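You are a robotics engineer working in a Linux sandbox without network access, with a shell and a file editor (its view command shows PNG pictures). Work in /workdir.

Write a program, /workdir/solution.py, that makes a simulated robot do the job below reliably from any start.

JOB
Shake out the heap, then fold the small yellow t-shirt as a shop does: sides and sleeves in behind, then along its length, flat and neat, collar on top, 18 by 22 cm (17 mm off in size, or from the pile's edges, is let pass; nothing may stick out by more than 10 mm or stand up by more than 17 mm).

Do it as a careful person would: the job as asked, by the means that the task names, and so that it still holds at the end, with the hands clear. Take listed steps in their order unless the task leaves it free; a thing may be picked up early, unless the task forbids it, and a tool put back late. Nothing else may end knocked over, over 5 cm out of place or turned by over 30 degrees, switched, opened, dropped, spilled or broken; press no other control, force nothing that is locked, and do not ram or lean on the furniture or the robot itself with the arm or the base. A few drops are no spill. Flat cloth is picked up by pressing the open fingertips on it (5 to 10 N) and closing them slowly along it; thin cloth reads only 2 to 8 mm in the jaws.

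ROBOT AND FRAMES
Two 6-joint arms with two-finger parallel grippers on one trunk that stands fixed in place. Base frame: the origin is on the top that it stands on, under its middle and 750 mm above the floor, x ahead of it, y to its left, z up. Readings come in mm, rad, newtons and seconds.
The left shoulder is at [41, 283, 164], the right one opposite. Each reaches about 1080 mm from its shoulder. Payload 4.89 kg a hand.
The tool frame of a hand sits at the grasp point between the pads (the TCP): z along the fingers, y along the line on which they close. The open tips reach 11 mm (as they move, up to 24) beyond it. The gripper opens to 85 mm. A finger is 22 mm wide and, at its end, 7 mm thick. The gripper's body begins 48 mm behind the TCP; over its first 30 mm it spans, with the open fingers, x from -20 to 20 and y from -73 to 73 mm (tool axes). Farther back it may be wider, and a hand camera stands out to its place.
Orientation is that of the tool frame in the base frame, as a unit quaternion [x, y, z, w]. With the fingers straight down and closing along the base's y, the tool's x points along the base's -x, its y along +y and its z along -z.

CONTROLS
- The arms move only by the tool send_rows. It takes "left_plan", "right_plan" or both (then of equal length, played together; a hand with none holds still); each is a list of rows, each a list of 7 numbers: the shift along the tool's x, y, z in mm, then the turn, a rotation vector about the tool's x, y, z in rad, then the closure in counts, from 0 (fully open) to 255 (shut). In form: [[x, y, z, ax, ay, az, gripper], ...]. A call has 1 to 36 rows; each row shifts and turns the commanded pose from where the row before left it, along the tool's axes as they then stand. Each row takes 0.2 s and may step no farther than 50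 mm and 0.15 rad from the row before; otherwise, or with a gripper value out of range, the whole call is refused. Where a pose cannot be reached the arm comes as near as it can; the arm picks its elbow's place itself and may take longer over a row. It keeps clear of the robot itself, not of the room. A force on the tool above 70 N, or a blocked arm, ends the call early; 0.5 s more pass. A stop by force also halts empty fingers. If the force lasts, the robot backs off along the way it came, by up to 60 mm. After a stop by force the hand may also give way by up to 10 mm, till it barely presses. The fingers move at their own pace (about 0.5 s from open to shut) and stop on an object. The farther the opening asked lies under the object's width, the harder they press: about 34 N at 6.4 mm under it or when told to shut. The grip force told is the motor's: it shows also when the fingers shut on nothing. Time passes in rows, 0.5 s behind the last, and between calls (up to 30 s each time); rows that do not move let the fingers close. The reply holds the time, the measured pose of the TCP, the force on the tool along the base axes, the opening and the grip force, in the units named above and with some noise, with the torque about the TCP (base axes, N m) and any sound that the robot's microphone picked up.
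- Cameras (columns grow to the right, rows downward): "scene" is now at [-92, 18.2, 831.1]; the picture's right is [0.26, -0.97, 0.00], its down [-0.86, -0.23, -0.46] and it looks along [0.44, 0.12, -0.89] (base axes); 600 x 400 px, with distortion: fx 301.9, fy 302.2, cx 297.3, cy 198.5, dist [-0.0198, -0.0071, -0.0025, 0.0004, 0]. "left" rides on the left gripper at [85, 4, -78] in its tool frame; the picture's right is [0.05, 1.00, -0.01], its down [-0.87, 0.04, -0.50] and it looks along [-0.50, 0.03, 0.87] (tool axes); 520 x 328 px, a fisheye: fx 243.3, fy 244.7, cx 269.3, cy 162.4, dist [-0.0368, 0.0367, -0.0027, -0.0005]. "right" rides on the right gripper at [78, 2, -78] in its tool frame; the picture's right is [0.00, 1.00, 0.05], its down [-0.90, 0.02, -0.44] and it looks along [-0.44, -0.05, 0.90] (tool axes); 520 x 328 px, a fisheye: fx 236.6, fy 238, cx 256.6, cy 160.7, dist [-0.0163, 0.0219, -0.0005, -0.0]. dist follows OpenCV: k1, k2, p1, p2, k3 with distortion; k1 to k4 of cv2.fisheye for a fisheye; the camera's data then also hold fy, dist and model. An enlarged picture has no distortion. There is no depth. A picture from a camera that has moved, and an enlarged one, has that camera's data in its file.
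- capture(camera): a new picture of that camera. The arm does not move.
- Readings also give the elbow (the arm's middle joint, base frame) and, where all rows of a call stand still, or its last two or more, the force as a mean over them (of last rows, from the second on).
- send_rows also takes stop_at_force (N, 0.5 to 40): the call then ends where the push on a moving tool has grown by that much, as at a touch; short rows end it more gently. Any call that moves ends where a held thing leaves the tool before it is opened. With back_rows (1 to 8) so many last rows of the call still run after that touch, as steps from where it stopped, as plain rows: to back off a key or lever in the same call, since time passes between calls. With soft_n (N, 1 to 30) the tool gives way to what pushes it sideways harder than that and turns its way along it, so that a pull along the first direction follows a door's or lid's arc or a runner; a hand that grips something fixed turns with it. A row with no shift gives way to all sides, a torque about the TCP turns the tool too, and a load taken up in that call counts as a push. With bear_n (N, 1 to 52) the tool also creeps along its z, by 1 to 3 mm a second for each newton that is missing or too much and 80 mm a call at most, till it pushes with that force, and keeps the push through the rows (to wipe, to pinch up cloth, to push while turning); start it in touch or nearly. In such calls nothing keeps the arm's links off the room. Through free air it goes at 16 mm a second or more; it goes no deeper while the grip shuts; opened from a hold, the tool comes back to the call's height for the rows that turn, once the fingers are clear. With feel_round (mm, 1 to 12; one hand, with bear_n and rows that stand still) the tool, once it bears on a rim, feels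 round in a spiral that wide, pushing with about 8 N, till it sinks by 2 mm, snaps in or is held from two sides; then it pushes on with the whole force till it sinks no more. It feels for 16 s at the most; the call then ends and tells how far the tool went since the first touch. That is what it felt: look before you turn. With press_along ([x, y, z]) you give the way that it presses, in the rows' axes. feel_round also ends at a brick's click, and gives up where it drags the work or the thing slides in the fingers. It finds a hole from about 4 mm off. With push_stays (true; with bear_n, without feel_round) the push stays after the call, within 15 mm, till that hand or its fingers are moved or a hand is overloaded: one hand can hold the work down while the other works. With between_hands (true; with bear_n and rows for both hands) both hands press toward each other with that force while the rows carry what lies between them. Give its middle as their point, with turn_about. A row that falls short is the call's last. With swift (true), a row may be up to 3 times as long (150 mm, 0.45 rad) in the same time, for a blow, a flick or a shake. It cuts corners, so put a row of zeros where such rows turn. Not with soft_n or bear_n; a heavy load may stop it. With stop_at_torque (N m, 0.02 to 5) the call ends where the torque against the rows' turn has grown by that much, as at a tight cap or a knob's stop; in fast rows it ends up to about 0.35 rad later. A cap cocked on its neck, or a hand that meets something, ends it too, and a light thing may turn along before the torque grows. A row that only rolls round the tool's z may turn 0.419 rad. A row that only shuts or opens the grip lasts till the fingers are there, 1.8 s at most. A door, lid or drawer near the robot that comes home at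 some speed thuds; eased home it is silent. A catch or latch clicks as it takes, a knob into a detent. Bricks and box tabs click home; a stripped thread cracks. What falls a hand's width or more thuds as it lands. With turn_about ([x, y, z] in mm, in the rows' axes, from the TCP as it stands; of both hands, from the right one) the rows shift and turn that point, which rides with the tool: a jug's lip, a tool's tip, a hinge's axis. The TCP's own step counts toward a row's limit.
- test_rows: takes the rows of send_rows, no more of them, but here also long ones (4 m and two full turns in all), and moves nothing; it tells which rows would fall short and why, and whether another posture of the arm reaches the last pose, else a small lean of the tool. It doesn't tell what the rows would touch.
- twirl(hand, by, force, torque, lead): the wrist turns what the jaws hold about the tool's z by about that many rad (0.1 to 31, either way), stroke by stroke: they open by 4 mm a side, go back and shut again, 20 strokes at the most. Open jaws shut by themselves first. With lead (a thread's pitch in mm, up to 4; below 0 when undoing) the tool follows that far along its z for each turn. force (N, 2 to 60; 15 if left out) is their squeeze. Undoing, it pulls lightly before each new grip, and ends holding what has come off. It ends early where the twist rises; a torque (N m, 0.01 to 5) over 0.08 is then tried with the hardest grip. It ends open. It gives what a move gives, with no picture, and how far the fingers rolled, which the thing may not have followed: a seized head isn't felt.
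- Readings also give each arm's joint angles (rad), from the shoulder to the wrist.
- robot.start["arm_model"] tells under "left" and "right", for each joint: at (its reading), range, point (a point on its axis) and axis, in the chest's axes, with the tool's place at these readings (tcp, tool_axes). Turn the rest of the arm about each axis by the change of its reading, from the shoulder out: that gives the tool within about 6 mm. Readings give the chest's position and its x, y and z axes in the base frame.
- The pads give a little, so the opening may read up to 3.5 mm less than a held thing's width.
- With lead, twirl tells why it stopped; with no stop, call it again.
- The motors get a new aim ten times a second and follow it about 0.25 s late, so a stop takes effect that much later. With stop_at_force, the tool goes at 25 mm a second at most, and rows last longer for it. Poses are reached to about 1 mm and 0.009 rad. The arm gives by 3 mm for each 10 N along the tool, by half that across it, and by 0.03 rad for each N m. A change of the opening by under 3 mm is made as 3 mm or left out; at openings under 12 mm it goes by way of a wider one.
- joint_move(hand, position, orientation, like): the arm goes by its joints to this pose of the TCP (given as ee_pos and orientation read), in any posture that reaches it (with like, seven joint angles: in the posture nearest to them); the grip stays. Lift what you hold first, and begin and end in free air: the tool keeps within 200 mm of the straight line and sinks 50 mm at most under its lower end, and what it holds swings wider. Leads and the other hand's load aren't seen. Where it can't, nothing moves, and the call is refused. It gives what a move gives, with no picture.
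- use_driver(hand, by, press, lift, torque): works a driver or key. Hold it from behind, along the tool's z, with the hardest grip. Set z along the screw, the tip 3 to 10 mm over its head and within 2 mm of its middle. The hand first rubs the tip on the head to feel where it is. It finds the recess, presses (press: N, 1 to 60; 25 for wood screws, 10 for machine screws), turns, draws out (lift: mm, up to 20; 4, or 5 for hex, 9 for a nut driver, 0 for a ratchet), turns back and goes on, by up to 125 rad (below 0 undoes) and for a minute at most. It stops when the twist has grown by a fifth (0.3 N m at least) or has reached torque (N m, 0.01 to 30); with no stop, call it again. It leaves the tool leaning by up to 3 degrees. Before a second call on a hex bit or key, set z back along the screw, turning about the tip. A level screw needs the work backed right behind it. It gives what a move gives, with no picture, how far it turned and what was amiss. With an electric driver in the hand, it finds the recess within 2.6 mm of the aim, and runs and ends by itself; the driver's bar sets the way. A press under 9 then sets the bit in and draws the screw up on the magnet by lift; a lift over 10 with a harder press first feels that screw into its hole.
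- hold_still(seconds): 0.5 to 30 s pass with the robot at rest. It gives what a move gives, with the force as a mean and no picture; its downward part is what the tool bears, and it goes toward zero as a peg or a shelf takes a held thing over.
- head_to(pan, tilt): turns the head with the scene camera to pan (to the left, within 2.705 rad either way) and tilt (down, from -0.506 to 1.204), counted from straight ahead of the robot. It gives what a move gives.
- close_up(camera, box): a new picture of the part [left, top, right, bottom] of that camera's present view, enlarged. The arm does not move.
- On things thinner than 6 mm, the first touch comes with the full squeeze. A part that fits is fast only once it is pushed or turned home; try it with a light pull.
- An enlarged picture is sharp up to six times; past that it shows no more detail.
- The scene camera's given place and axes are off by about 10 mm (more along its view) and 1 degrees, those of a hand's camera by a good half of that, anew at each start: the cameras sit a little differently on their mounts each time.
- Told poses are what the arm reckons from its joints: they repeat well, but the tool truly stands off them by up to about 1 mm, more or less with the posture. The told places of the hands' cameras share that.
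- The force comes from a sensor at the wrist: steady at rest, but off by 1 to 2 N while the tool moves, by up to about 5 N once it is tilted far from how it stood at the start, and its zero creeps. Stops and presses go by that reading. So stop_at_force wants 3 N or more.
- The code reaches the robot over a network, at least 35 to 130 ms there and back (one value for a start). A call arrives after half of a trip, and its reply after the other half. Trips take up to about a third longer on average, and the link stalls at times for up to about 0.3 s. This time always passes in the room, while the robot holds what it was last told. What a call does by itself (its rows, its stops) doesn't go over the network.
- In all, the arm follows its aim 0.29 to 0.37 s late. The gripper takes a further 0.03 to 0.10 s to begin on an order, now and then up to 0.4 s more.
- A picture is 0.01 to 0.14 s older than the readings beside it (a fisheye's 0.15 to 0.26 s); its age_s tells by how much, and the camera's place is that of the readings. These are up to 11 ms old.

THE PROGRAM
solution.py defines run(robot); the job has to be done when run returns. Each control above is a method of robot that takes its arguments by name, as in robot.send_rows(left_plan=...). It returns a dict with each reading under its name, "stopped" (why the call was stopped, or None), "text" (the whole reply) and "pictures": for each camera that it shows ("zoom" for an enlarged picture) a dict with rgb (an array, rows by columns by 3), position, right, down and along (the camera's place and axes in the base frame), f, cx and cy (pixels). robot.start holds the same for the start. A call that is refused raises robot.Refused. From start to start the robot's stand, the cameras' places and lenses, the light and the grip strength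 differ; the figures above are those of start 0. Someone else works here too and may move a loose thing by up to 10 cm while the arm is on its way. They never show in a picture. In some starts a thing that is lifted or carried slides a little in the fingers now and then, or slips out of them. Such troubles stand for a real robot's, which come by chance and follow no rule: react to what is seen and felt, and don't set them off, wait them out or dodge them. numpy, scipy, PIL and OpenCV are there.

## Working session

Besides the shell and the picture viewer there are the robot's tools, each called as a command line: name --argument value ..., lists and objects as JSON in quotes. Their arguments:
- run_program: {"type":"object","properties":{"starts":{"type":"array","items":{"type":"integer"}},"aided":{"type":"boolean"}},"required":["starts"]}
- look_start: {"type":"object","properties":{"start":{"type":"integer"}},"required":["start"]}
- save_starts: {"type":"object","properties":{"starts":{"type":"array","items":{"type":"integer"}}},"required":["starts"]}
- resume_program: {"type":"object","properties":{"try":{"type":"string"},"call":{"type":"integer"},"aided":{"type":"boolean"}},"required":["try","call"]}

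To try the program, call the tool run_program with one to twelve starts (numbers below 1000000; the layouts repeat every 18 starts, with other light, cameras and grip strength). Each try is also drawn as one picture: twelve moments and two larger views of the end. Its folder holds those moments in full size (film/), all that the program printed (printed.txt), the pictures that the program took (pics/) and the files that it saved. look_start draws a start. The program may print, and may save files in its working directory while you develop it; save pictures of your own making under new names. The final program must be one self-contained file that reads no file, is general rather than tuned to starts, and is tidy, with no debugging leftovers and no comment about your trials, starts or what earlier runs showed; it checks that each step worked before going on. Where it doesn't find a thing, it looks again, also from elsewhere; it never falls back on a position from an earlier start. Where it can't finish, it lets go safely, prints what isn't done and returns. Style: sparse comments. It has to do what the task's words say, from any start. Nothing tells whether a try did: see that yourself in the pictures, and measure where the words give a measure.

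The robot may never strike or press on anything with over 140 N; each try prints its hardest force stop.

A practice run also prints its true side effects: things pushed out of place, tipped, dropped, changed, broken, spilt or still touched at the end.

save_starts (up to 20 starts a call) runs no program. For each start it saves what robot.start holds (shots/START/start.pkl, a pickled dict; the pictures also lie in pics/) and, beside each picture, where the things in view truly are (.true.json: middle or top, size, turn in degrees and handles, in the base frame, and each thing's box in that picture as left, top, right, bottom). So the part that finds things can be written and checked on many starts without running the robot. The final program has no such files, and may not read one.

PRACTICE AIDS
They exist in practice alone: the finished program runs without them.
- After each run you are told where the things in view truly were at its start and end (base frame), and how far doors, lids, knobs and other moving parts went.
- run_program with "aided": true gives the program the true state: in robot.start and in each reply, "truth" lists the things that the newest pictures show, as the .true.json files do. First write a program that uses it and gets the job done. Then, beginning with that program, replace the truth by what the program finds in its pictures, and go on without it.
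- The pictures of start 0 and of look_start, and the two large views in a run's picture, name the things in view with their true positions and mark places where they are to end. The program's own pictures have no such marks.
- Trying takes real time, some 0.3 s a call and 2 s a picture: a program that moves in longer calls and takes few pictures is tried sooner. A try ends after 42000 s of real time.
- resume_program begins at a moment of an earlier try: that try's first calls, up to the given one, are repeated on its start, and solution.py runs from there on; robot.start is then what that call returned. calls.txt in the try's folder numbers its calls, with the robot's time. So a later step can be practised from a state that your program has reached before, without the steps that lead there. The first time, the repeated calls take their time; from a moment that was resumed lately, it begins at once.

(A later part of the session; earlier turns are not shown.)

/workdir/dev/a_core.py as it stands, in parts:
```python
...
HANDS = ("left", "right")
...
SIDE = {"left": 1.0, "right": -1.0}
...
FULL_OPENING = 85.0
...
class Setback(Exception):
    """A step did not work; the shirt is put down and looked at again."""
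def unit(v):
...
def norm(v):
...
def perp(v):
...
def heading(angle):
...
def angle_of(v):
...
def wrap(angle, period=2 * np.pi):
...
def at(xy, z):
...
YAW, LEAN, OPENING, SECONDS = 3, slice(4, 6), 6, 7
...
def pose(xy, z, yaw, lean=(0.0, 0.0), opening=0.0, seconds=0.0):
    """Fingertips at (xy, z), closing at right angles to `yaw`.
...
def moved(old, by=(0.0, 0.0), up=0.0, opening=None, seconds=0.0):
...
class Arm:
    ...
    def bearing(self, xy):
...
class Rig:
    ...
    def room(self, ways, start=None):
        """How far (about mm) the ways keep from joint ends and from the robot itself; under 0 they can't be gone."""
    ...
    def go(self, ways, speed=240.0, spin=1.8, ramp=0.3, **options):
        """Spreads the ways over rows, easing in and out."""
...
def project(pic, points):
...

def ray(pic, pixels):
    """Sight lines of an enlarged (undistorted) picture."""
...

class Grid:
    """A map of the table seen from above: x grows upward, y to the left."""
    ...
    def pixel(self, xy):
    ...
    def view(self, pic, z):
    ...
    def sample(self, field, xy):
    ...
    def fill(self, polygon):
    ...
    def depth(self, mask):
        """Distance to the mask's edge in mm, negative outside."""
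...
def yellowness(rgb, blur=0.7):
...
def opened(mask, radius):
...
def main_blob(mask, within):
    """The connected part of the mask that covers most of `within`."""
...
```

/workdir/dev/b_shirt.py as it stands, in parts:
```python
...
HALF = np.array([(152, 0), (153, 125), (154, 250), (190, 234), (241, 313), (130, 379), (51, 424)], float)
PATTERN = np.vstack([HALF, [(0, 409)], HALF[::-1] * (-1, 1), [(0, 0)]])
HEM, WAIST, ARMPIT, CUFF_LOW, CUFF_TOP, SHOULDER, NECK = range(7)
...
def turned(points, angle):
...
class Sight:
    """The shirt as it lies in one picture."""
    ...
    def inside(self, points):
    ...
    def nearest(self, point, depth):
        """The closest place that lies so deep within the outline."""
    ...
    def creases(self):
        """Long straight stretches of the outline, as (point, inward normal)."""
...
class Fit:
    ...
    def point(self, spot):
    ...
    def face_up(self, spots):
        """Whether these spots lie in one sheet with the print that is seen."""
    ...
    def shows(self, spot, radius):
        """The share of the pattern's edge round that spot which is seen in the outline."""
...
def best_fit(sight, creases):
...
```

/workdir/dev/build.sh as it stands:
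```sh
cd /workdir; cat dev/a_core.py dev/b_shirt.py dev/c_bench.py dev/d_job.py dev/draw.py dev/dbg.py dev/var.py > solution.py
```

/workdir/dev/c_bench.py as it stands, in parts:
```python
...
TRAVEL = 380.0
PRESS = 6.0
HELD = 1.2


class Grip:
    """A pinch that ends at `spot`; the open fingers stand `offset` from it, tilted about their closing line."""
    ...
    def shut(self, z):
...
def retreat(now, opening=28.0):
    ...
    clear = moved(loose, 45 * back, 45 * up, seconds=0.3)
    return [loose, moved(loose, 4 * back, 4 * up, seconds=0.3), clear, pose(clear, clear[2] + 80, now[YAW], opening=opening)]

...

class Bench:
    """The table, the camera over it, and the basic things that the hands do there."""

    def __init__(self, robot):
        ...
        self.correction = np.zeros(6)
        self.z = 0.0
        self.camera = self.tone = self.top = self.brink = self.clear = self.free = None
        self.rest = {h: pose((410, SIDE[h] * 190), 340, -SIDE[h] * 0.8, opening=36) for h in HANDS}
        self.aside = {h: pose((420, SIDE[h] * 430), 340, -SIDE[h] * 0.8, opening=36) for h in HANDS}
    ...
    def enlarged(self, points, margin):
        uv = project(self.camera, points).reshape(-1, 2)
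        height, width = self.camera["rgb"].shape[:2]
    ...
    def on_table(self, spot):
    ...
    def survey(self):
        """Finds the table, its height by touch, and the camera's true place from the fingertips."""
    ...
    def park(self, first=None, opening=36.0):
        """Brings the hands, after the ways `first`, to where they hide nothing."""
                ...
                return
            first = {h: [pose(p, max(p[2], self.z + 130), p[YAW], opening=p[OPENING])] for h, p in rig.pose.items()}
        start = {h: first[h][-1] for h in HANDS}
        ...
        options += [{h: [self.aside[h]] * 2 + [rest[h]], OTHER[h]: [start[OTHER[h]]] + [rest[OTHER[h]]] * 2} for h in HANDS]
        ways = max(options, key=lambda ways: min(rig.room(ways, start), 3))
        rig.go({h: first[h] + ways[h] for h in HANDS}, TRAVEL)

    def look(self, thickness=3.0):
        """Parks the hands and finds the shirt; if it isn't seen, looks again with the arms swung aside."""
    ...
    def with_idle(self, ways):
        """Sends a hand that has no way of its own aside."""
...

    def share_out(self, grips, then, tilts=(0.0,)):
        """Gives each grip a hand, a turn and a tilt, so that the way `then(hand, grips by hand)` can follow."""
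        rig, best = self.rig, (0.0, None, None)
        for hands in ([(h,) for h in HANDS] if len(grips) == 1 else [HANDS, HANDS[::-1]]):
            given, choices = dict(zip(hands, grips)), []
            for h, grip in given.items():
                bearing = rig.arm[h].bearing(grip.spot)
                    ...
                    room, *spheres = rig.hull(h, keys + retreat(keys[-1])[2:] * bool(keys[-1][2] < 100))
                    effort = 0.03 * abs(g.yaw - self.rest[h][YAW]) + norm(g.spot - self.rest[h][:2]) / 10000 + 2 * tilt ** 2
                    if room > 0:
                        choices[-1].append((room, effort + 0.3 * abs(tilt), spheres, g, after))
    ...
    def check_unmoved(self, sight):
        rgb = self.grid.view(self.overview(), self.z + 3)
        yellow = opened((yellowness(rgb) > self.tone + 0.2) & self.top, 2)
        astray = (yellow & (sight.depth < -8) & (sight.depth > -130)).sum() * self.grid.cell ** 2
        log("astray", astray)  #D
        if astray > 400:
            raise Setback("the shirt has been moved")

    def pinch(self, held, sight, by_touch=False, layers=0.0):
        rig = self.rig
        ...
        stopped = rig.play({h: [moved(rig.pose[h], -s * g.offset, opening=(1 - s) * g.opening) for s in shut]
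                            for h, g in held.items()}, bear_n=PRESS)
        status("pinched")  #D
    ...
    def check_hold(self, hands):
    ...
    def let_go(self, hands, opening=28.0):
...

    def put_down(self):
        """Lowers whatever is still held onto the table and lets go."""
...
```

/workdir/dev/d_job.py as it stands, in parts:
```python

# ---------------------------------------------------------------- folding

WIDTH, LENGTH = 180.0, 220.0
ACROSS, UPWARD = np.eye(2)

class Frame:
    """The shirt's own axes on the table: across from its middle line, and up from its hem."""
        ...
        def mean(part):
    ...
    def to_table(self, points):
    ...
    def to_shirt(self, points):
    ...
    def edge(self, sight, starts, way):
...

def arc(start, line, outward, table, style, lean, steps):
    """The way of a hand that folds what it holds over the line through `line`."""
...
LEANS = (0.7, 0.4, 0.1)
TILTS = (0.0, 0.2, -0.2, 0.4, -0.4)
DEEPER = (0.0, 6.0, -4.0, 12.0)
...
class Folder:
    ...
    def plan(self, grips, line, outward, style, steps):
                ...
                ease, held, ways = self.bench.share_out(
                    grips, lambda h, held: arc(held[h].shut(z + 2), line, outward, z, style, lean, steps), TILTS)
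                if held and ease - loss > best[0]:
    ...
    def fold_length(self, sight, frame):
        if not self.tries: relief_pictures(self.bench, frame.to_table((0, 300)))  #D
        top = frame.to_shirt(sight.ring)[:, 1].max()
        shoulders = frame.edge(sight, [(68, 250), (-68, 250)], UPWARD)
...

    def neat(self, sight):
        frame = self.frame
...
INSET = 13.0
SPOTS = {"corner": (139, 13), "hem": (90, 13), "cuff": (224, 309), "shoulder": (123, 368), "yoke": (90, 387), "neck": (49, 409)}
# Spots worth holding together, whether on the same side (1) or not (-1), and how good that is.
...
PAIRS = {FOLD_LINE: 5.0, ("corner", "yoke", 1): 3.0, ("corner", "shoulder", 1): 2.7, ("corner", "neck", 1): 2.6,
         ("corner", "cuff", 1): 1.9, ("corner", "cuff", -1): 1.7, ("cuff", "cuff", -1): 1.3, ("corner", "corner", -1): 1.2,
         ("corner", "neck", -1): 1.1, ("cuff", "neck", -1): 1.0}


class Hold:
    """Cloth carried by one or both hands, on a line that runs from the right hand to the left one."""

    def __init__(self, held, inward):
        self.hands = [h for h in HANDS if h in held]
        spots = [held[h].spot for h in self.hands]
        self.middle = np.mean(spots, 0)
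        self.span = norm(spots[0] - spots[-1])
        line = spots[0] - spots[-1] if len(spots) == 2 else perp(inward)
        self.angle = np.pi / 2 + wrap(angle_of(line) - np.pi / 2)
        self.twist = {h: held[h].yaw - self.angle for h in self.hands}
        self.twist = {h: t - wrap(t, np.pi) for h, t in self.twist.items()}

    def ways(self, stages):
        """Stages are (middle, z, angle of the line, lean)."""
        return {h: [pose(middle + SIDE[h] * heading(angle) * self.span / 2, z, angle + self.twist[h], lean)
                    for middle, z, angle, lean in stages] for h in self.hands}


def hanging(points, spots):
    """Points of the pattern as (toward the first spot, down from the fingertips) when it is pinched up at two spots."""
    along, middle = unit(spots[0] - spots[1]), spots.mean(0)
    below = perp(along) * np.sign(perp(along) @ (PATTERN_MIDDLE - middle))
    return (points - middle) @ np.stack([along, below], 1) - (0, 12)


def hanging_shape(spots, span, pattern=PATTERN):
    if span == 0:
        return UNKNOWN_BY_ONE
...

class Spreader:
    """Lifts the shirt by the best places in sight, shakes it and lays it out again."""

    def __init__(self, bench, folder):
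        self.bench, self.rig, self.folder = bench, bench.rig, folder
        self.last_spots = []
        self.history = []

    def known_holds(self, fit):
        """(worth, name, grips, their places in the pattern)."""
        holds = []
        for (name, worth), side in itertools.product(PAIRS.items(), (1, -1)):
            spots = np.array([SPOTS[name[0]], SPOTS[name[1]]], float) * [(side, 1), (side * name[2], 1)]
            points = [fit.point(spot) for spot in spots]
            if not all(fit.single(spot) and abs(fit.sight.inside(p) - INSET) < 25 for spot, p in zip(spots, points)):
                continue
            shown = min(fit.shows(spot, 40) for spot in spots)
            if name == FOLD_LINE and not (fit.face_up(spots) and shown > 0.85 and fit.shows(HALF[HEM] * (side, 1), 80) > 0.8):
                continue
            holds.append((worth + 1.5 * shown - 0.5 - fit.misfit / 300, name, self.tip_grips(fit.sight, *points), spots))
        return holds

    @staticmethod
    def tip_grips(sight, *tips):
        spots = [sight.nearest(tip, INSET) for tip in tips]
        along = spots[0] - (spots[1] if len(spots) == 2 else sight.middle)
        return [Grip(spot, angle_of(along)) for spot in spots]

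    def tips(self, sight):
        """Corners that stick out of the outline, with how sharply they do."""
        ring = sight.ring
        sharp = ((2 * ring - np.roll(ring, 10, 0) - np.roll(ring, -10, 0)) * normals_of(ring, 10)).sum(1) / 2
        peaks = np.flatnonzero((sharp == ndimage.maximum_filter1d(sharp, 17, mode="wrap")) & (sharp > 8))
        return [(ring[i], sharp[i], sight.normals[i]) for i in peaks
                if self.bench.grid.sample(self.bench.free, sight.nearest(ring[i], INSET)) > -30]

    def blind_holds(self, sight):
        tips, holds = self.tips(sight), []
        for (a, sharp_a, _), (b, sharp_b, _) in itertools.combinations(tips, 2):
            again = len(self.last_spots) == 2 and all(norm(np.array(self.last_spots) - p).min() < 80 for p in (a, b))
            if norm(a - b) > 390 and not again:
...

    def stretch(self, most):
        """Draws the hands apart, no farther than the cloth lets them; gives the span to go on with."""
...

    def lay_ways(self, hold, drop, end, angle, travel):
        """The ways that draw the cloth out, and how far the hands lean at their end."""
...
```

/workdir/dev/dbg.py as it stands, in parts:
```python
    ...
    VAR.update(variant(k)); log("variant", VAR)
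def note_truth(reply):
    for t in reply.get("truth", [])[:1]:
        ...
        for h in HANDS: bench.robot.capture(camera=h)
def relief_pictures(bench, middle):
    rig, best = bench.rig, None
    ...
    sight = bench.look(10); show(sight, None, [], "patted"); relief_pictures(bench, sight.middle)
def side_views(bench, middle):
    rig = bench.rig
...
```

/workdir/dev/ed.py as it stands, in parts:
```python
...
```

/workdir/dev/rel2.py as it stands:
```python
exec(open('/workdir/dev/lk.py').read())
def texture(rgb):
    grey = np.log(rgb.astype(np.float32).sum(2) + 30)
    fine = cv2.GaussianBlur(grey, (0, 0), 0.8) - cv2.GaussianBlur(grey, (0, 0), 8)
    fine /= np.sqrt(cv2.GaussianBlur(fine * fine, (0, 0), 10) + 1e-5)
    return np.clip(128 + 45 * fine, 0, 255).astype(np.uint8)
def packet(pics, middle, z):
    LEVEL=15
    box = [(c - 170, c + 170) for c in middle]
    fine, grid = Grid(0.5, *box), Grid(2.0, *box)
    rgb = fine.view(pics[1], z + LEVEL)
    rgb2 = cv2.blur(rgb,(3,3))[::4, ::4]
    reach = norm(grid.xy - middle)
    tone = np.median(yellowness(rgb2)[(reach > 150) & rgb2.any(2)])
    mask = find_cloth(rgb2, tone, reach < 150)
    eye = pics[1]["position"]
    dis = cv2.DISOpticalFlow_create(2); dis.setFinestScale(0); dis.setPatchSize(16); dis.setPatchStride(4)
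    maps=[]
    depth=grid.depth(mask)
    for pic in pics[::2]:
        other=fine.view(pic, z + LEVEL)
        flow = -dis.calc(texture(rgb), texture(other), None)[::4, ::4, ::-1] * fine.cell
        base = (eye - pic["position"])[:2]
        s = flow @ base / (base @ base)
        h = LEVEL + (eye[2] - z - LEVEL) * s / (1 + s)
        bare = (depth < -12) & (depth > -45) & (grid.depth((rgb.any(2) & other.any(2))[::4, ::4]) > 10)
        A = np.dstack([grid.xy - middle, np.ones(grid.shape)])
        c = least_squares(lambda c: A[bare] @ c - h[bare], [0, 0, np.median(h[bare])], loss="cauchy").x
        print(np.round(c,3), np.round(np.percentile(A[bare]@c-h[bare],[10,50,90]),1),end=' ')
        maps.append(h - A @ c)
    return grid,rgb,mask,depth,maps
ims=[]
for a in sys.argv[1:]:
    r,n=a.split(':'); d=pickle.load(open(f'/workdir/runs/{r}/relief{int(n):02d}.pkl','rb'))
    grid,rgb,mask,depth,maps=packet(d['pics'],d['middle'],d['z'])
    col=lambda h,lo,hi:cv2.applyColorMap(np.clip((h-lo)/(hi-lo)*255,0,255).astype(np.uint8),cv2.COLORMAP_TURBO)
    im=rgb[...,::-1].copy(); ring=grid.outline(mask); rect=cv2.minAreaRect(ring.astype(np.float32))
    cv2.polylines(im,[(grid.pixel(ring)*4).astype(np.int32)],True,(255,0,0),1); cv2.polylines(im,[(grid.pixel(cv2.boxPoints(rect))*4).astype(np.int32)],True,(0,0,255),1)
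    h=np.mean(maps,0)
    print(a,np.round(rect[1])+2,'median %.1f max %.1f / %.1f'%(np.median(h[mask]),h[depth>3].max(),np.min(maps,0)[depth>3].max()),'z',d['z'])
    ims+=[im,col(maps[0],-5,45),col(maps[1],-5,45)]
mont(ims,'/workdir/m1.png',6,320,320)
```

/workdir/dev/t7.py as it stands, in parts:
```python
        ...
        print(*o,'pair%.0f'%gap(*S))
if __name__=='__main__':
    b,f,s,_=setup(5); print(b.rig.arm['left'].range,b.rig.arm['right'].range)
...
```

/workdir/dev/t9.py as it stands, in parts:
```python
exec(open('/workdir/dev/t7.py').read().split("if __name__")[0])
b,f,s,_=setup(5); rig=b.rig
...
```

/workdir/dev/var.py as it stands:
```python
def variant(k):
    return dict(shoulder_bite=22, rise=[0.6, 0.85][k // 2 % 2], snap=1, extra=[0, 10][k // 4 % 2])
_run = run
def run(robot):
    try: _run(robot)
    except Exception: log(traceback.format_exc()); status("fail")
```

View /workdir/m1.png

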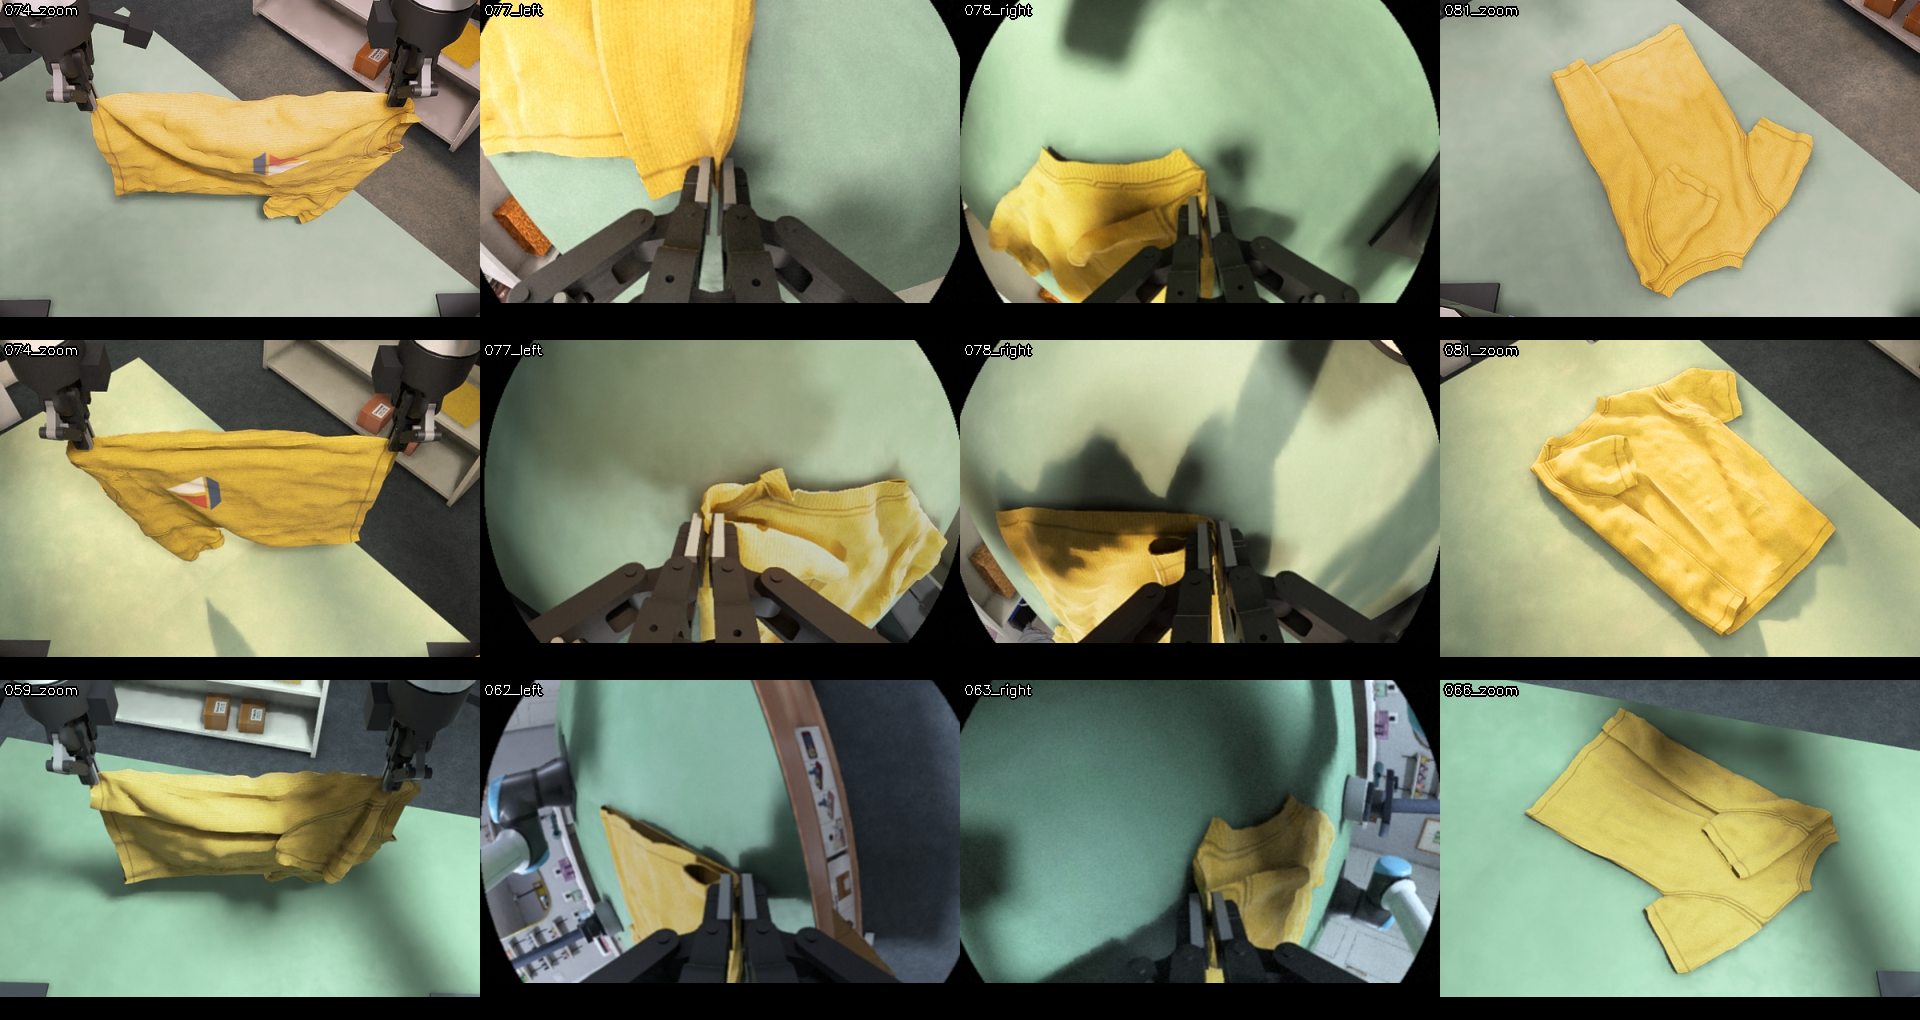

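```bash
cd /workdir && mkdir -p dev/old/v12 && cp dev/[a-d]_*.py dev/dbg.py dev/var.py dev/old/v12/ && cat > /tmp/e.py <<'EOF'
exec(open('/workdir/dev/ed.py').read())

# ---- bench
sub(C,"clear, pose(clear, clear[2] + 80, now[YAW], opening=opening)]","clear, moved(clear, up=70)]")
sub(C,'''class Bench:
''','''def either_way(grips):
    """The ways to deal the grips out to the hands."""
    return [dict(zip(hands, grips)) for hands in (HANDS, HANDS[::-1])]


class Bench:
''')
sub(C,'''def share_out(self, grips, then, tilts=(0.0,)):
        """Gives each grip a hand, a turn and a tilt, so that the way `then(hand, grips by hand)` can follow."""''',
'''def share_out(self, deals, then, tilts=(0.0,)):
        """Picks a deal and gives each grip a turn and a tilt, so that the way `then(hand, grips)` can follow."""''')
sub(C,'''        for hands in ([(h,) for h in HANDS] if len(grips) == 1 else [HANDS, HANDS[::-1]]):
            given, choices = dict(zip(hands, grips)), []
''','''        for given in deals:
            hands, choices = list(given), []
''')
sub(C,"+ 2 * tilt ** 2\n","+ tilt ** 2\n")
sub(C,'''        yellow = opened((yellowness(rgb) > self.tone + 0.2) & self.top, 2)
''','''        bright = rgb[..., 0] > 0.6 * np.median(sight.rgb[sight.mask, 0])
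        yellow = opened((yellowness(rgb) > self.tone + 0.2) & bright & self.top, 2)
''')
sub(C,'''        if astray > 400:
            raise Setback("the shirt has been moved")
''','''        if astray > 600 and norm(sight.middle - self.last_alarm) > 5:
            self.last_alarm = sight.middle
            raise Setback("the shirt has been moved")
''')
sub(C,'''        self.z = 0.0
''','''        self.z = 0.0
        self.last_alarm = np.zeros(2)
''')
sub(C,'''            first = {h: [pose(p, max(p[2], self.z + 130), p[YAW], opening=p[OPENING])] for h, p in rig.pose.items()}''',
'''            first = {h: [moved(p, up=max(self.z + 130 - p[2], 0))] for h, p in rig.pose.items()}''')
sub(C,'''        ways = max(options, key=lambda ways: min(rig.room(ways, start), 3))
''','''        options += [{h: [moved(start[h], (ahead, SIDE[h] * 90), 90), rest[h]] for h in HANDS} for ahead in (0, 90)]
        ways = max(options, key=lambda ways: min(rig.room(ways, start), 3))
        if rig.room(ways, start) < 3: log("PARK ROOM", rig.room(ways, start))  #D
''')
sub(C,'''    def put_down(self):''','''    def pat(self, spots, yaw, opening):
        """Presses the fingertips down on each spot."""
        def way(hand, held):
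            return [pose(spot, self.z + up, held[hand].yaw, held[hand].shut(0)[LEAN], opening, 0.25)
                    for spot in spots for up in (55, PAT_HEIGHT, PAT_HEIGHT, 55)]

        _, held, ways = self.share_out(either_way([Grip(spots[0], yaw)]), way, (0.0, 0.2, -0.2))
        if not held:
            raise Setback("the shirt is out of reach")
        self.rig.go(self.with_idle({h: [moved(way[0], up=50)] for h, way in ways.items()}), TRAVEL)
        self.rig.go(ways)
        self.park()

    def look_down(self, middle, radius):
        """Three pictures by a hand's camera, taken side by side over `middle`."""
        rig, options = self.rig, []
        for h, twist in itertools.product(HANDS, np.radians(np.arange(-165, 180, 15))):
            yaw = rig.arm[h].bearing(middle) + twist
            way = [pose(middle - 53 * -heading(yaw) + aside * perp(heading(yaw)), self.z + 310, yaw, -0.26 * heading(yaw), FULL_OPENING)
                   for aside in (-70, 0, 70)]
            if rig.room(self.with_idle({h: way})) > 10:
                options.append((abs(yaw - self.rest[h][YAW]) + norm(way[1][:2] - self.rest[h][:2]) / 300, h, way))
        if not options:
            raise Setback("no hand can look down on the shirt")
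        _, h, way = min(options, key=lambda option: option[0])
        circle = np.array([at(middle + radius * heading(angle), self.z) for angle in np.linspace(0, 2 * np.pi, 32)])
        wide, pictures = None, []
        for stop in way:
            rig.go(self.with_idle({h: [stop, moved(stop, seconds=0.3)]}), TRAVEL)
            wide = wide or self.robot.capture(camera=h)["pictures"][h]
            box = box_round(wide, circle - (stop - way[0])[:3], 0)
            pictures.append(self.robot.close_up(camera=h, box=box)["pictures"]["zoom"])
        self.park()
        keep_relief(self, pictures, middle)  #D
        return pictures

    def put_down(self):''')
sub(C,"middle - 53 * -heading(yaw)","middle + 53 * heading(yaw)")
sub(C,"HELD = 1.2\n","HELD = 1.2\nPAT_HEIGHT = 8.0\n")
between(C,"        uv = project(self.camera, points).reshape(-1, 2)","        note_truth",'''        reply = self.robot.close_up(camera="scene", box=box_round(self.camera, points, margin))
''')
sub(A,'''def ray(pic''','''def box_round(pic, points, margin):
    uv = project(pic, points).reshape(-1, 2)
    height, width = pic["rgb"].shape[:2]
    low = np.clip(uv.min(0) - margin, 0, (width - 20, height - 20))
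    high = np.clip(uv.max(0) + margin, low + 20, (width, height))
    return [int(v) for v in (*low, *high)]


def ray(pic''')
between(A,"def ray(pic","class Grid:","")
sub(C,"def pinch(self, held, sight, by_touch=False, layers=0.0):","def pinch(self, held, sight, by_touch=False, layers=0.0, press=PRESS):")
sub(C,"bear_n=PRESS)","bear_n=press)")

# ---- folding
sub(D,"WIDTH, LENGTH = 180.0, 220.0\n","SIZE = np.array([180.0, 220.0])\nWIDTH = 170.0  # from crease to crease; the rounded edges add to it\n")
sub(D,'''def arc(start, line, outward, table, style, lean, steps):''','''def texture(rgb):
    grey = np.log(rgb.astype(np.float32).sum(2) + 30)
    fine = cv2.GaussianBlur(grey, (0, 0), 0.8) - cv2.GaussianBlur(grey, (0, 0), 8)
    fine /= np.sqrt(cv2.GaussianBlur(fine * fine, (0, 0), 10) + 1e-5)
    return np.clip(128 + 45 * fine, 0, 255).astype(np.uint8)


class Packet:
    """The folded shirt, measured in three pictures taken side by side from above."""

    RADIUS = 170.0

    def __init__(self, pictures, sight, axis, table):
        bounds = [(c - self.RADIUS, c + self.RADIUS) for c in sight.middle]
        grid, level = Grid(1.0, *bounds), table + 14
        rgb = cv2.GaussianBlur(grid.view(pictures[1], level), (0, 0), 0.7)
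        rough = grid.depth(grid.fill(cv2.convexHull(sight.ring.astype(np.float32))[:, 0]))
        labels = np.select([rough > 18, rough > 0, rough > -20], [cv2.GC_FGD, cv2.GC_PR_FGD, cv2.GC_PR_BGD], cv2.GC_BGD)
        labels = cv2.grabCut(rgb, labels.astype(np.uint8), None, None, None, 4, cv2.GC_INIT_WITH_MASK)[0]
        self.sight = Sight(grid, rgb, ndimage.binary_fill_holes(main_blob(opened(labels & 1, 2), rough > 0)))
        self.measure_outline(axis)
        self.measure_top(pictures, Grid(0.5, *bounds), level)

    def measure_outline(self, axis):
        """`size` spans the sides' usual edges, `bounds` all of the cloth, and `jut` is the most by which it passes an edge."""
        middle, _, degrees = cv2.minAreaRect(self.sight.ring.astype(np.float32))
        self.frame = Frame(np.array(middle), turned(axis, wrap(np.radians(degrees) - angle_of(axis), np.pi / 2)))
        self.bounds = np.ptp(self.frame.to_shirt(self.sight.ring), axis=0)
        edges = np.zeros((2, 2))
        for i, j in itertools.product((0, 1), (0, 1)):
            way = np.eye(2)[i] * (1, -1)[j]
            starts = np.outer(np.linspace(-0.42, 0.42, 40), perp(way) * self.bounds)
            edges[i, j] = np.median(self.frame.edge(self.sight, starts, way) @ way)
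        self.size, self.jut = edges.sum(1), (self.bounds[:, None] / 2 - edges).max()
        self.edges = edges  #D

    def measure_top(self, pictures, fine, level):
        """`rise` is how far the highest place stands over the usual top, and `peaks` are the high places."""
        eye, mask = pictures[1]["position"], self.sight.mask
        matcher = cv2.DISOpticalFlow_create(cv2.DISOPTICAL_FLOW_PRESET_MEDIUM)
        matcher.setFinestScale(0)
        matcher.setPatchSize(16)
        matcher.setPatchStride(4)
        views, heights = [texture(fine.view(pic, level)) for pic in pictures], []
        for k in (0, 2):
            flow = -fine.cell * matcher.calc(views[1], views[k], None)[::2, ::2, ::-1]
            base = (eye - pictures[k]["position"])[:2]
            share = flow @ base / (base @ base)
            height = (eye[2] - level) * share / (1 + share)
            heights.append(height - np.median(height[mask]))
        agreed = np.minimum(np.mean(heights, 0), np.min(heights, 0) + 2)
        relief = np.where(self.sight.depth > 3, ndimage.median_filter(agreed, 5), -30)
        self.rise = relief.max()
        self.peaks = self.sight.grid.xy[(relief == ndimage.maximum_filter(relief, 31)) & (relief > 7)]
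        self.peaks = [p for i, p in enumerate(self.peaks) if not (norm(self.peaks[:i] - p) < 15).any()]
        self.relief = relief  #D

    def flaws(self, margin):
        """What keeps it from passing with so many mm to spare."""
        checks = {"its size is off": np.abs([self.size - SIZE, self.bounds - SIZE]).max() + margin > 17,
                  "cloth sticks out": self.jut + margin > 10,
                  "cloth stands up": self.rise + margin > 17,
                  "its front is not on top": self.sight.print is None}
        return [flaw for flaw, found in checks.items() if found]


def arc(start, line, outward, table, style, lean, steps):''')
sub(D,"grips, lambda h, held: arc(","either_way(grips), lambda h, held: arc(")
sub(D,'''        if not self.tries: relief_pictures(self.bench, frame.to_table((0, 300)))  #D
''','')
between(D,"    def neat(self, sight):","# -------------------------------------------------------------",'''    def flatten(self, sight):
        """Pats the packet down, all over and then where it still stands up, and measures it."""
        bench, frame = self.bench, self.frame
        show_packet(Packet(bench.look_down(sight.middle, Packet.RADIUS), sight, frame.axis, bench.z))  #D
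        fold = frame.to_shirt(sight.ring)[:, 1].max()
        rows = np.linspace(42, fold - 18, 5)
        spots = frame.to_table([(x * (-1) ** i, y) for i, y in enumerate(rows) for x in (-44, 44)])
        bench.pat(spots, angle_of(frame.axis), 37)
        for left in (2, 1, 0):
            sight = bench.look(12)
            packet = Packet(bench.look_down(sight.middle, Packet.RADIUS), sight, frame.axis, bench.z)
            show_packet(packet)  #D
            if packet.rise < 10 or not left:
                return packet
            bench.pat(packet.peaks, angle_of(frame.axis), 8)


''')

# ---- spreading
sub(D,'"corner": (139, 13), "hem": (90, 13)','"corner": (138, 15), "hem": (WIDTH / 2, 18)')
sub(D,'"yoke": (90, 387)','"yoke": (WIDTH / 2, 389)')
sub(D,'''("cuff", "cuff", -1): 1.3, ("corner", "corner", -1): 1.2,
''','''("shoulder", "shoulder", -1): 1.6,
         ("cuff", "cuff", -1): 1.3, ("corner", "corner", -1): 1.2,
''')
between(D,"class Hold:","def hanging(",'''class Hold:
    """Cloth carried by one or both hands, on a line that runs from the right hand to the left one."""

    def __init__(self, twist, span, angle=np.pi / 2):
        self.hands, self.twist, self.span, self.angle = list(twist), twist, span, angle

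    @classmethod
    def of(cls, held, sight):
        spots = [held[h].spot for h in HANDS if h in held]
        line = spots[0] - spots[1] if len(spots) == 2 else perp(sight.middle - spots[0])
        angle = np.pi / 2 + wrap(angle_of(line) - np.pi / 2)
        twist = {h: np.pi * np.round((g.yaw - angle) / np.pi) for h, g in held.items()}
        return cls(twist, norm(line)) if len(spots) == 2 else cls(twist, 0.0, angle)

    def ways(self, stages):
        """Stages are (middle, z, angle of the line, lean)."""
        return {h: [pose(middle + SIDE[h] * heading(angle) * self.span / 2, z, angle + self.twist[h], lean)
                    for middle, z, angle, lean in stages] for h in self.hands}


class Pick:
    """A way to pick the shirt up: grips, their `spots` in the pattern if known, and the lay that is to follow if fixed."""

    def __init__(self, worth, name, grips, spots=None, sign=0, lay=()):
        self.worth, self.name, self.grips, self.spots, self.sign, self.lay = worth, name, grips, spots, sign, lay


''')
between(D,"class Spreader:","    def tips(self",'''class Spreader:
    """Lifts the shirt by the best places in sight, shakes it and lays it out again."""

    def __init__(self, bench, folder):
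        self.bench, self.rig, self.folder = bench, bench.rig, folder
        self.last_spots = []
        self.history = []
        self.last_lays = {}
        self.twisted = False
        line = np.stack([np.arange(220.0, HANG_AT[0] + 60, 10), np.zeros(14)], 1)
        self.hang_place = line[np.minimum(bench.grid.sample(bench.free, line), 220).argmax()]

    def known_picks(self, fit):
        for (name, worth), side in itertools.product(PAIRS.items(), (1, -1)):
            spots = np.array([SPOTS[name[0]], SPOTS[name[1]]], float) * [(side, 1), (side * name[2], 1)]
            spots = np.array(sorted(spots, key=lambda spot: -fit.point(spot)[1]))
            points = np.array([fit.point(spot) for spot in spots])
            insets = [cv2.pointPolygonTest(PATTERN.astype(np.float32), tuple(spot), True) for spot in spots]
            if not all(map(fit.single, spots)) or np.abs(fit.sight.inside(points) - insets).max() > 25:
                continue
            shown = min(fit.shows(spot, 40) for spot in spots)
            worth += 1.5 * shown - 0.5 - fit.misfit / 300 - max(fit.misfit - 280, 0) / 100 * (fit.sight.cover < 0.6)
            if self.twisted and frees_hem(name):
                worth += 4
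            grips = self.tip_grips(fit.sight, points, insets)
            if name != FOLD_LINE:
                yield Pick(worth, name, grips, spots)
            elif fit.face_up(spots) and shown > 0.85 and fit.shows(HALF[HEM] * (side, 1), 80) > 0.8:
                sign = int(np.sign(perp(points[0] - points[1]) @ (fit.sight.print - points[0])))
                lay_worth, lay = self.last_lay(sign, bool(spots[0, 1] < spots[1, 1]))
                if lay:
                    yield Pick(worth + lay_worth / 40, name, grips, spots, sign, lay)

    @staticmethod
    def tip_grips(sight, tips, insets=(INSET, INSET)):
        spots = [sight.nearest(tip, inset) for tip, inset in zip(tips, insets)]
        along = spots[0] - (spots[1] if len(spots) == 2 else sight.middle)
        return [Grip(spot, angle_of(along)) for spot in spots]

''')
sub(D,"class Hold:",'''def frees_hem(name):
    return name in PAIRS and name[0] not in ("hem", "corner")


class Hold:''')
between(D,"    def blind_holds","    def stretch(",'''    def blind_picks(self, sight):
        tips = self.tips(sight)
        for (a, sharp_a, _), (b, sharp_b, _) in itertools.combinations(tips, 2):
            again = len(self.last_spots) == 2 and all(norm(np.array(self.last_spots) - p).min() < 80 for p in (a, b))
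            if norm(a - b) > 390 and not again:
                yield Pick(0.3 + (norm(a - b) + 2 * (sharp_a + sharp_b)) / 2000, "ends", self.tip_grips(sight, [a, b]))
        for tip, sharp, outward in tips:
            hidden = max(outward @ unit(tip - self.bench.camera["position"][:2]) - 0.2, 0) * (sight.cover < 0.35)
            again = any(norm(tip - old) < 100 for old in self.last_spots)
            worth = (norm(tip - sight.middle) + 3 * sharp - 120 * hidden - 150 * again) / 2000
            yield Pick(worth, "tip", self.tip_grips(sight, [tip]))
        yield Pick(-3.0, "middle", [Grip(sight.nearest(sight.middle, 60), 0.0)])

    def choose(self, sight, fit):
        picks = [*(self.known_picks(fit) if fit else ()), *self.blind_picks(sight)]
        picks.sort(key=lambda pick: 0.6 * self.history[-3:].count(pick.name) * (pick.name in PAIRS) - pick.worth)
        log("holds", *["%.1f %s;" % (p.worth, p.name if p.spots is None else "-".join(map(str, p.name))) for p in picks[:5]])  #D
        for pick in picks:
            if all(self.bench.on_table(g.spot) for g in pick.grips):
                deals = either_way(pick.grips)[:1 if pick.lay else 2]
                held = self.bench.share_out(deals, lambda h, held: self.lift_ways(held, sight, pick.spots, pick.lay)[h], TILTS)[1]
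                if held:
                    self.history.append(pick.name)
                    return pick, held
        raise Setback("no part of the shirt is in reach")

    def step(self, sight, fit):
        """Tells whether the shirt was laid on its front with one side folded in."""
        pick, held = self.choose(sight, fit)
        spots = pick.spots if pick.spots is None or next(iter(held)) == "left" else pick.spots[::-1]
        self.last_spots = [g.spot for g in held.values()]
        show(sight, fit, self.last_spots, str(pick.name))  #D
        self.bench.pinch(held, sight, by_touch=sight.cover < 0.55, press=VAR["press"])
        if pick.lay: snap(self.bench)  #D
        self.rig.go(self.lift_ways(held, sight, spots))
        self.bench.check_hold(held)
        hold = Hold.of(held, sight)
        if len(held) == 2:
            most = LONGEST if spots is None else norm(spots[0] - spots[1]) + (VAR["extra"] if pick.lay else 15)
            log("span", hold.span, most)  #D
            hold.span = self.stretch(most)
            if hold.span < most - 50:
                spots = None
        self.shake(hold)
        if self.twisted and frees_hem(pick.name):
            self.shake(hold)
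            self.twisted = False
        on_front = 0 if spots is None else 1 if self.front_in_sight() else -1
        folding = bool(pick.lay) and on_front == pick.sign
        if pick.lay: log("last lay", pick.sign, folding, *pick.lay[0], *pick.lay[-1])  #D
        self.rig.go(hold.ways(pick.lay if folding else self.plan_lay(hold, spots, -on_front)), 230)
        status("laid")  #D
        if folding: snap(self.bench)  #D
        self.last_spots = [self.rig.pose[h][:2] for h in held]
        self.bench.check_hold(held)
        self.bench.let_go(held)
        return folding

    def hang_stage(self, hold, spots):
        height = hanging_shape(spots, hold.span)[:, 1].max() + 45
        return self.hang_place, self.bench.z + height, hold.angle, np.zeros(2)

    def lift_ways(self, held, sight, spots, lay=()):
        hold = Hold.of(held, sight)
        inward = sight.middle - np.mean([g.spot for g in held.values()], 0)
        if len(held) == 2:
            hold.span = max(hold.span - 15, 170) if spots is None else min(norm(spots[0] - spots[1]), hold.span + 10)
        ways = hold.ways([self.hang_stage(hold, spots), *lay])
        return {h: [moved(g.shut(self.bench.z + 150), 0.3 * inward)] + ways[h] for h, g in held.items()}

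''')
between(D,"    def lay_ways(self","def run(robot)",'''    def lay_stages(self, holds, spots, end, angle, travel):
        """The stages that draw the cloth out with one of the holds, and how far the hands lean at their end."""
        drop, hang = hanging_shape(spots, holds[0].span)[:, 1].max(), self.hang_stage(holds[0], spots)

        def stages(first, last):
            path = [(drop + DRAG, drop + 30, first), (drop + DRAG - 8, drop, first),
                    (0.5 * drop + 12, 0.5 * drop, 0.7 * first + 0.3 * last), (50, 32, last), (0, 11, last)]
            return [(end - before * travel, self.bench.z + up, angle, -lean * travel) for before, up, lean in path]

        def fits(hold, start, way, finish=dict):
            return self.rig.room(finish(hold.ways(way)), {h: p for h, (p,) in hold.ways([start]).items()}) > 5

        firsts = [next((lean for lean in (0.0, 0.3, 0.6, 0.85) if fits(hold, hang, stages(lean, 0)[:2])), None) for hold in holds]
        for last in LEANS:
            for hold, first in zip(holds, firsts):
                if first is not None and fits(hold, hang, stages(first, last), with_retreat):
                    return stages(first, last), last
        return None, None

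    def plan_lay(self, hold, spots, prefer):
        shape = needed = hanging_shape(spots, hold.span)
        if spots is not None:
            needed = hanging_shape(spots, hold.span, BODY)
        signs = {sign: 60 * (sign == -prefer) for sign in (-1, 1)[:len(hold.hands)]}
        for worth, *place in self.places(hold, shape, needed, signs):
            stages, _ = self.lay_stages([hold], spots, *place)
            if stages:
                log("lay", prefer, worth, *place)  #D
                VAR["planned"] = (worth, *place, _, None, None)  #D
                return stages
        raise Setback("there is no room to lay the shirt out")

    def last_lay(self, sign, hem_left):
        if (sign, hem_left) not in self.last_lays:
            spots = np.array([SPOTS["hem"], SPOTS["yoke"]], float)[::1 if hem_left else -1]
            self.last_lays[sign, hem_left] = self.plan_last_lay(spots, sign)
        return self.last_lays[sign, hem_left]

    def plan_last_lay(self, spots, sign):
        """The worth and the stages of a lay after which the other folds can follow, if there is one."""
        holds = [Hold(dict(zip(HANDS, twists)), norm(spots[0] - spots[1]) + 10) for twists in itertools.product((-np.pi, 0), (0, -np.pi))]
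        pattern = hanging(PATTERN, spots)
        lying = np.column_stack([pattern[:, 0], np.maximum(pattern[:, 1], -10)])
        best, weighed = (-70.0, None), []
        for worth, end, angle, travel in self.places(holds[0], lying, lying, {sign: 0}):
            if worth <= best[0] + 3 or len(weighed) > (25 if best[1] else 150):
                break
            if any(norm(np.r_[end, 200 * angle] - other) < 35 for other in weighed):
                continue
            stages, lean = self.lay_stages(holds, spots, end, angle, travel)
            if stages and worth - 15 * (LEANS[0] - lean) > best[0]:
                weighed.append(np.r_[end, 200 * angle])
                frame = Frame.of(end + pattern @ np.array([heading(angle), -travel]))
                ease = self.folder.ease(frame, -np.sign(travel @ frame.across))
                worth -= 15 * (LEANS[0] - lean) + np.interp(ease, (0, 1, 2.8), (150, 40, 0))
                if worth > best[0]:
                    best = (worth, stages)
                    VAR["planned"] = (worth, end, angle, travel, lean, frame.origin, frame.axis); VAR["ease"] = ease  #D
        log("plan", sign, *(VAR["planned"] + (VAR["ease"],) if best[1] else ["none"]))  #D
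        return best


''')
between(D,"def run(robot)",None,'''def run(robot):
    bench = Bench(robot)
    begin(robot, bench)  #D
    bench.survey()
    folder = Folder(bench)
    spreader = Spreader(bench, folder)
    folds = 0
    for _ in range(13):
        try:
            sight = bench.look((3, 4, 5, 12)[folds])
            fit = best_fit(sight, [None] + sight.creases()) if sight.cover > 0.48 else None
            log("look", folds, sight.cover, fit and fit.misfit)  #D
            if folder.tries >= len(DEEPER):
                folds = 0
            if folds == 3:
                log("FLAWS", folder.flatten(sight).flaws(0))
                return
            if folds == 2 and (frame := folder.strip(sight)):
                folder.fold_length(sight, frame)
                folds = 3
            elif folds == 1 and (found := folder.half_folded(fit)):
                folder.fold_side(sight, *found)
                folds = 2
            else:
                spreader.twisted |= folds == 1
                folds = folder.tries = 0
                folds = int(spreader.step(sight, fit))
        except Setback as trouble:
            log("SETBACK", trouble, bench.rig.reading["text"][-200:].replace("\\n", "|"))  #D
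            bench.put_down()
    show(bench.look(), None, [], "gave up")  #D
''')
G='/workdir/dev/dbg.py'
between(G,"def relief_pictures","def side_views",'''def keep_relief(bench, pics, middle):
    _N.append(0); pickle.dump(dict(pics=pics, z=bench.z, middle=middle, tone=bench.tone, look=_N[1]), open("relief%02d.pkl" % (len(_N) - 2), "wb"))
def draw_packet(p):
    K = 2; X, Y = np.meshgrid(np.arange(125, -125, -1 / K), np.arange(-140, 140, 1 / K))
    uv = p.sight.grid.pixel(p.frame.to_table(np.dstack([X, Y]))).astype(np.float32)
    im = cv2.remap(np.ascontiguousarray(p.sight.rgb[..., ::-1]), uv[..., 0], uv[..., 1], cv2.INTER_CUBIC)
    (a, b), (c, d) = p.edges
    cv2.rectangle(im, (int(K * (125 - a)), int(K * (140 - d))), (int(K * (125 + b)), int(K * (140 + c))), (255, 0, 0), 1)
    rel = cv2.applyColorMap(np.clip((cv2.remap(p.relief.astype(np.float32), uv[..., 0], uv[..., 1], 1) + 20) * 255 / 40, 0, 255).astype(np.uint8), cv2.COLORMAP_TURBO)
    text = "%.0fx%.0f (%.0fx%.0f) jut %.0f rise %.0f" % (*p.size, *p.bounds, p.jut, p.rise)
    cv2.putText(im, text, (4, im.shape[0] - 8), 0, .8, (0, 0, 0), 2)
    return np.hstack([im, rel]), text
def show_packet(p):
    im, text = draw_packet(p); log("PACKET", text); cv2.imwrite("p%02d.jpg" % (len(_N) - 2), im)
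''')
open('/workdir/dev/var.py','w').write('''def variant(k):
    return dict(shoulder_bite=22, rise=0.75, snap=0, extra=[10, 22][k % 2], press=[6.0, 9.0][k // 2 % 2])
_run = run
def run(robot):
    try: _run(robot)
    except Exception: log(traceback.format_exc()); status("fail")
''')
EOF
python /tmp/e.py && sh dev/build.sh && cat > dev/t2.py <<'EOF'
exec(open('/workdir/dev/t7.py').read().split("if __name__")[0])
ims=[]
for n in map(int,sys.argv[1:]):
    b,f,s,pic=setup(n)
    for last in (1,0):
     for sign in (-1,1):
      for flip in (1,-1):
        spots=np.array([SPOTS['hem' if last else 'corner'],SPOTS['yoke']],float)[::flip]; span=norm(spots[0]-spots[1])
        hold=Hold({'left':-np.pi,'right':0},span)
        im=b.grid.view(pic,b.z)[...,::-1].copy(); t=time.time()
        w=s.plan_last_lay(spots,sign)[1] if last else s.plan_lay(hold,spots,sign)
        if w:
            first=norm(w[0][3]); w=hold.ways(w)
            worth,end,angle,travel,lean,o,ax=VAR['planned']
            px=lambda p:b.grid.pixel(p).astype(np.int32)
            P=hanging(PATTERN,spots); P[:,1]=np.abs(P[:,1])
            cv2.polylines(im,[px(end+P@np.array([heading(angle),-travel]))],True,(0,0,255),3)
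            for h in w: cv2.polylines(im,[px(np.array(w[h]))],False,(255,0,0),2)
            txt='%d s%d w%.0f %.1f/%.1f e%.1f %.0fs'%(n,sign,worth,first,lean,VAR.get('ease',0)*last,time.time()-t)
        else: txt='%d none %.0fs'%(n,time.time()-t)
        cv2.putText(im,txt,(5,40),0,1.15,(255,255,255),3); ims.append(im)
mont(ims,'/workdir/m1.png',8,240,196)
EOF
time python dev/t2.py 5 7 12 17 0 6
```

```text
real	1m33.186s
user	1m32.487s
sys	0m0.421s
```

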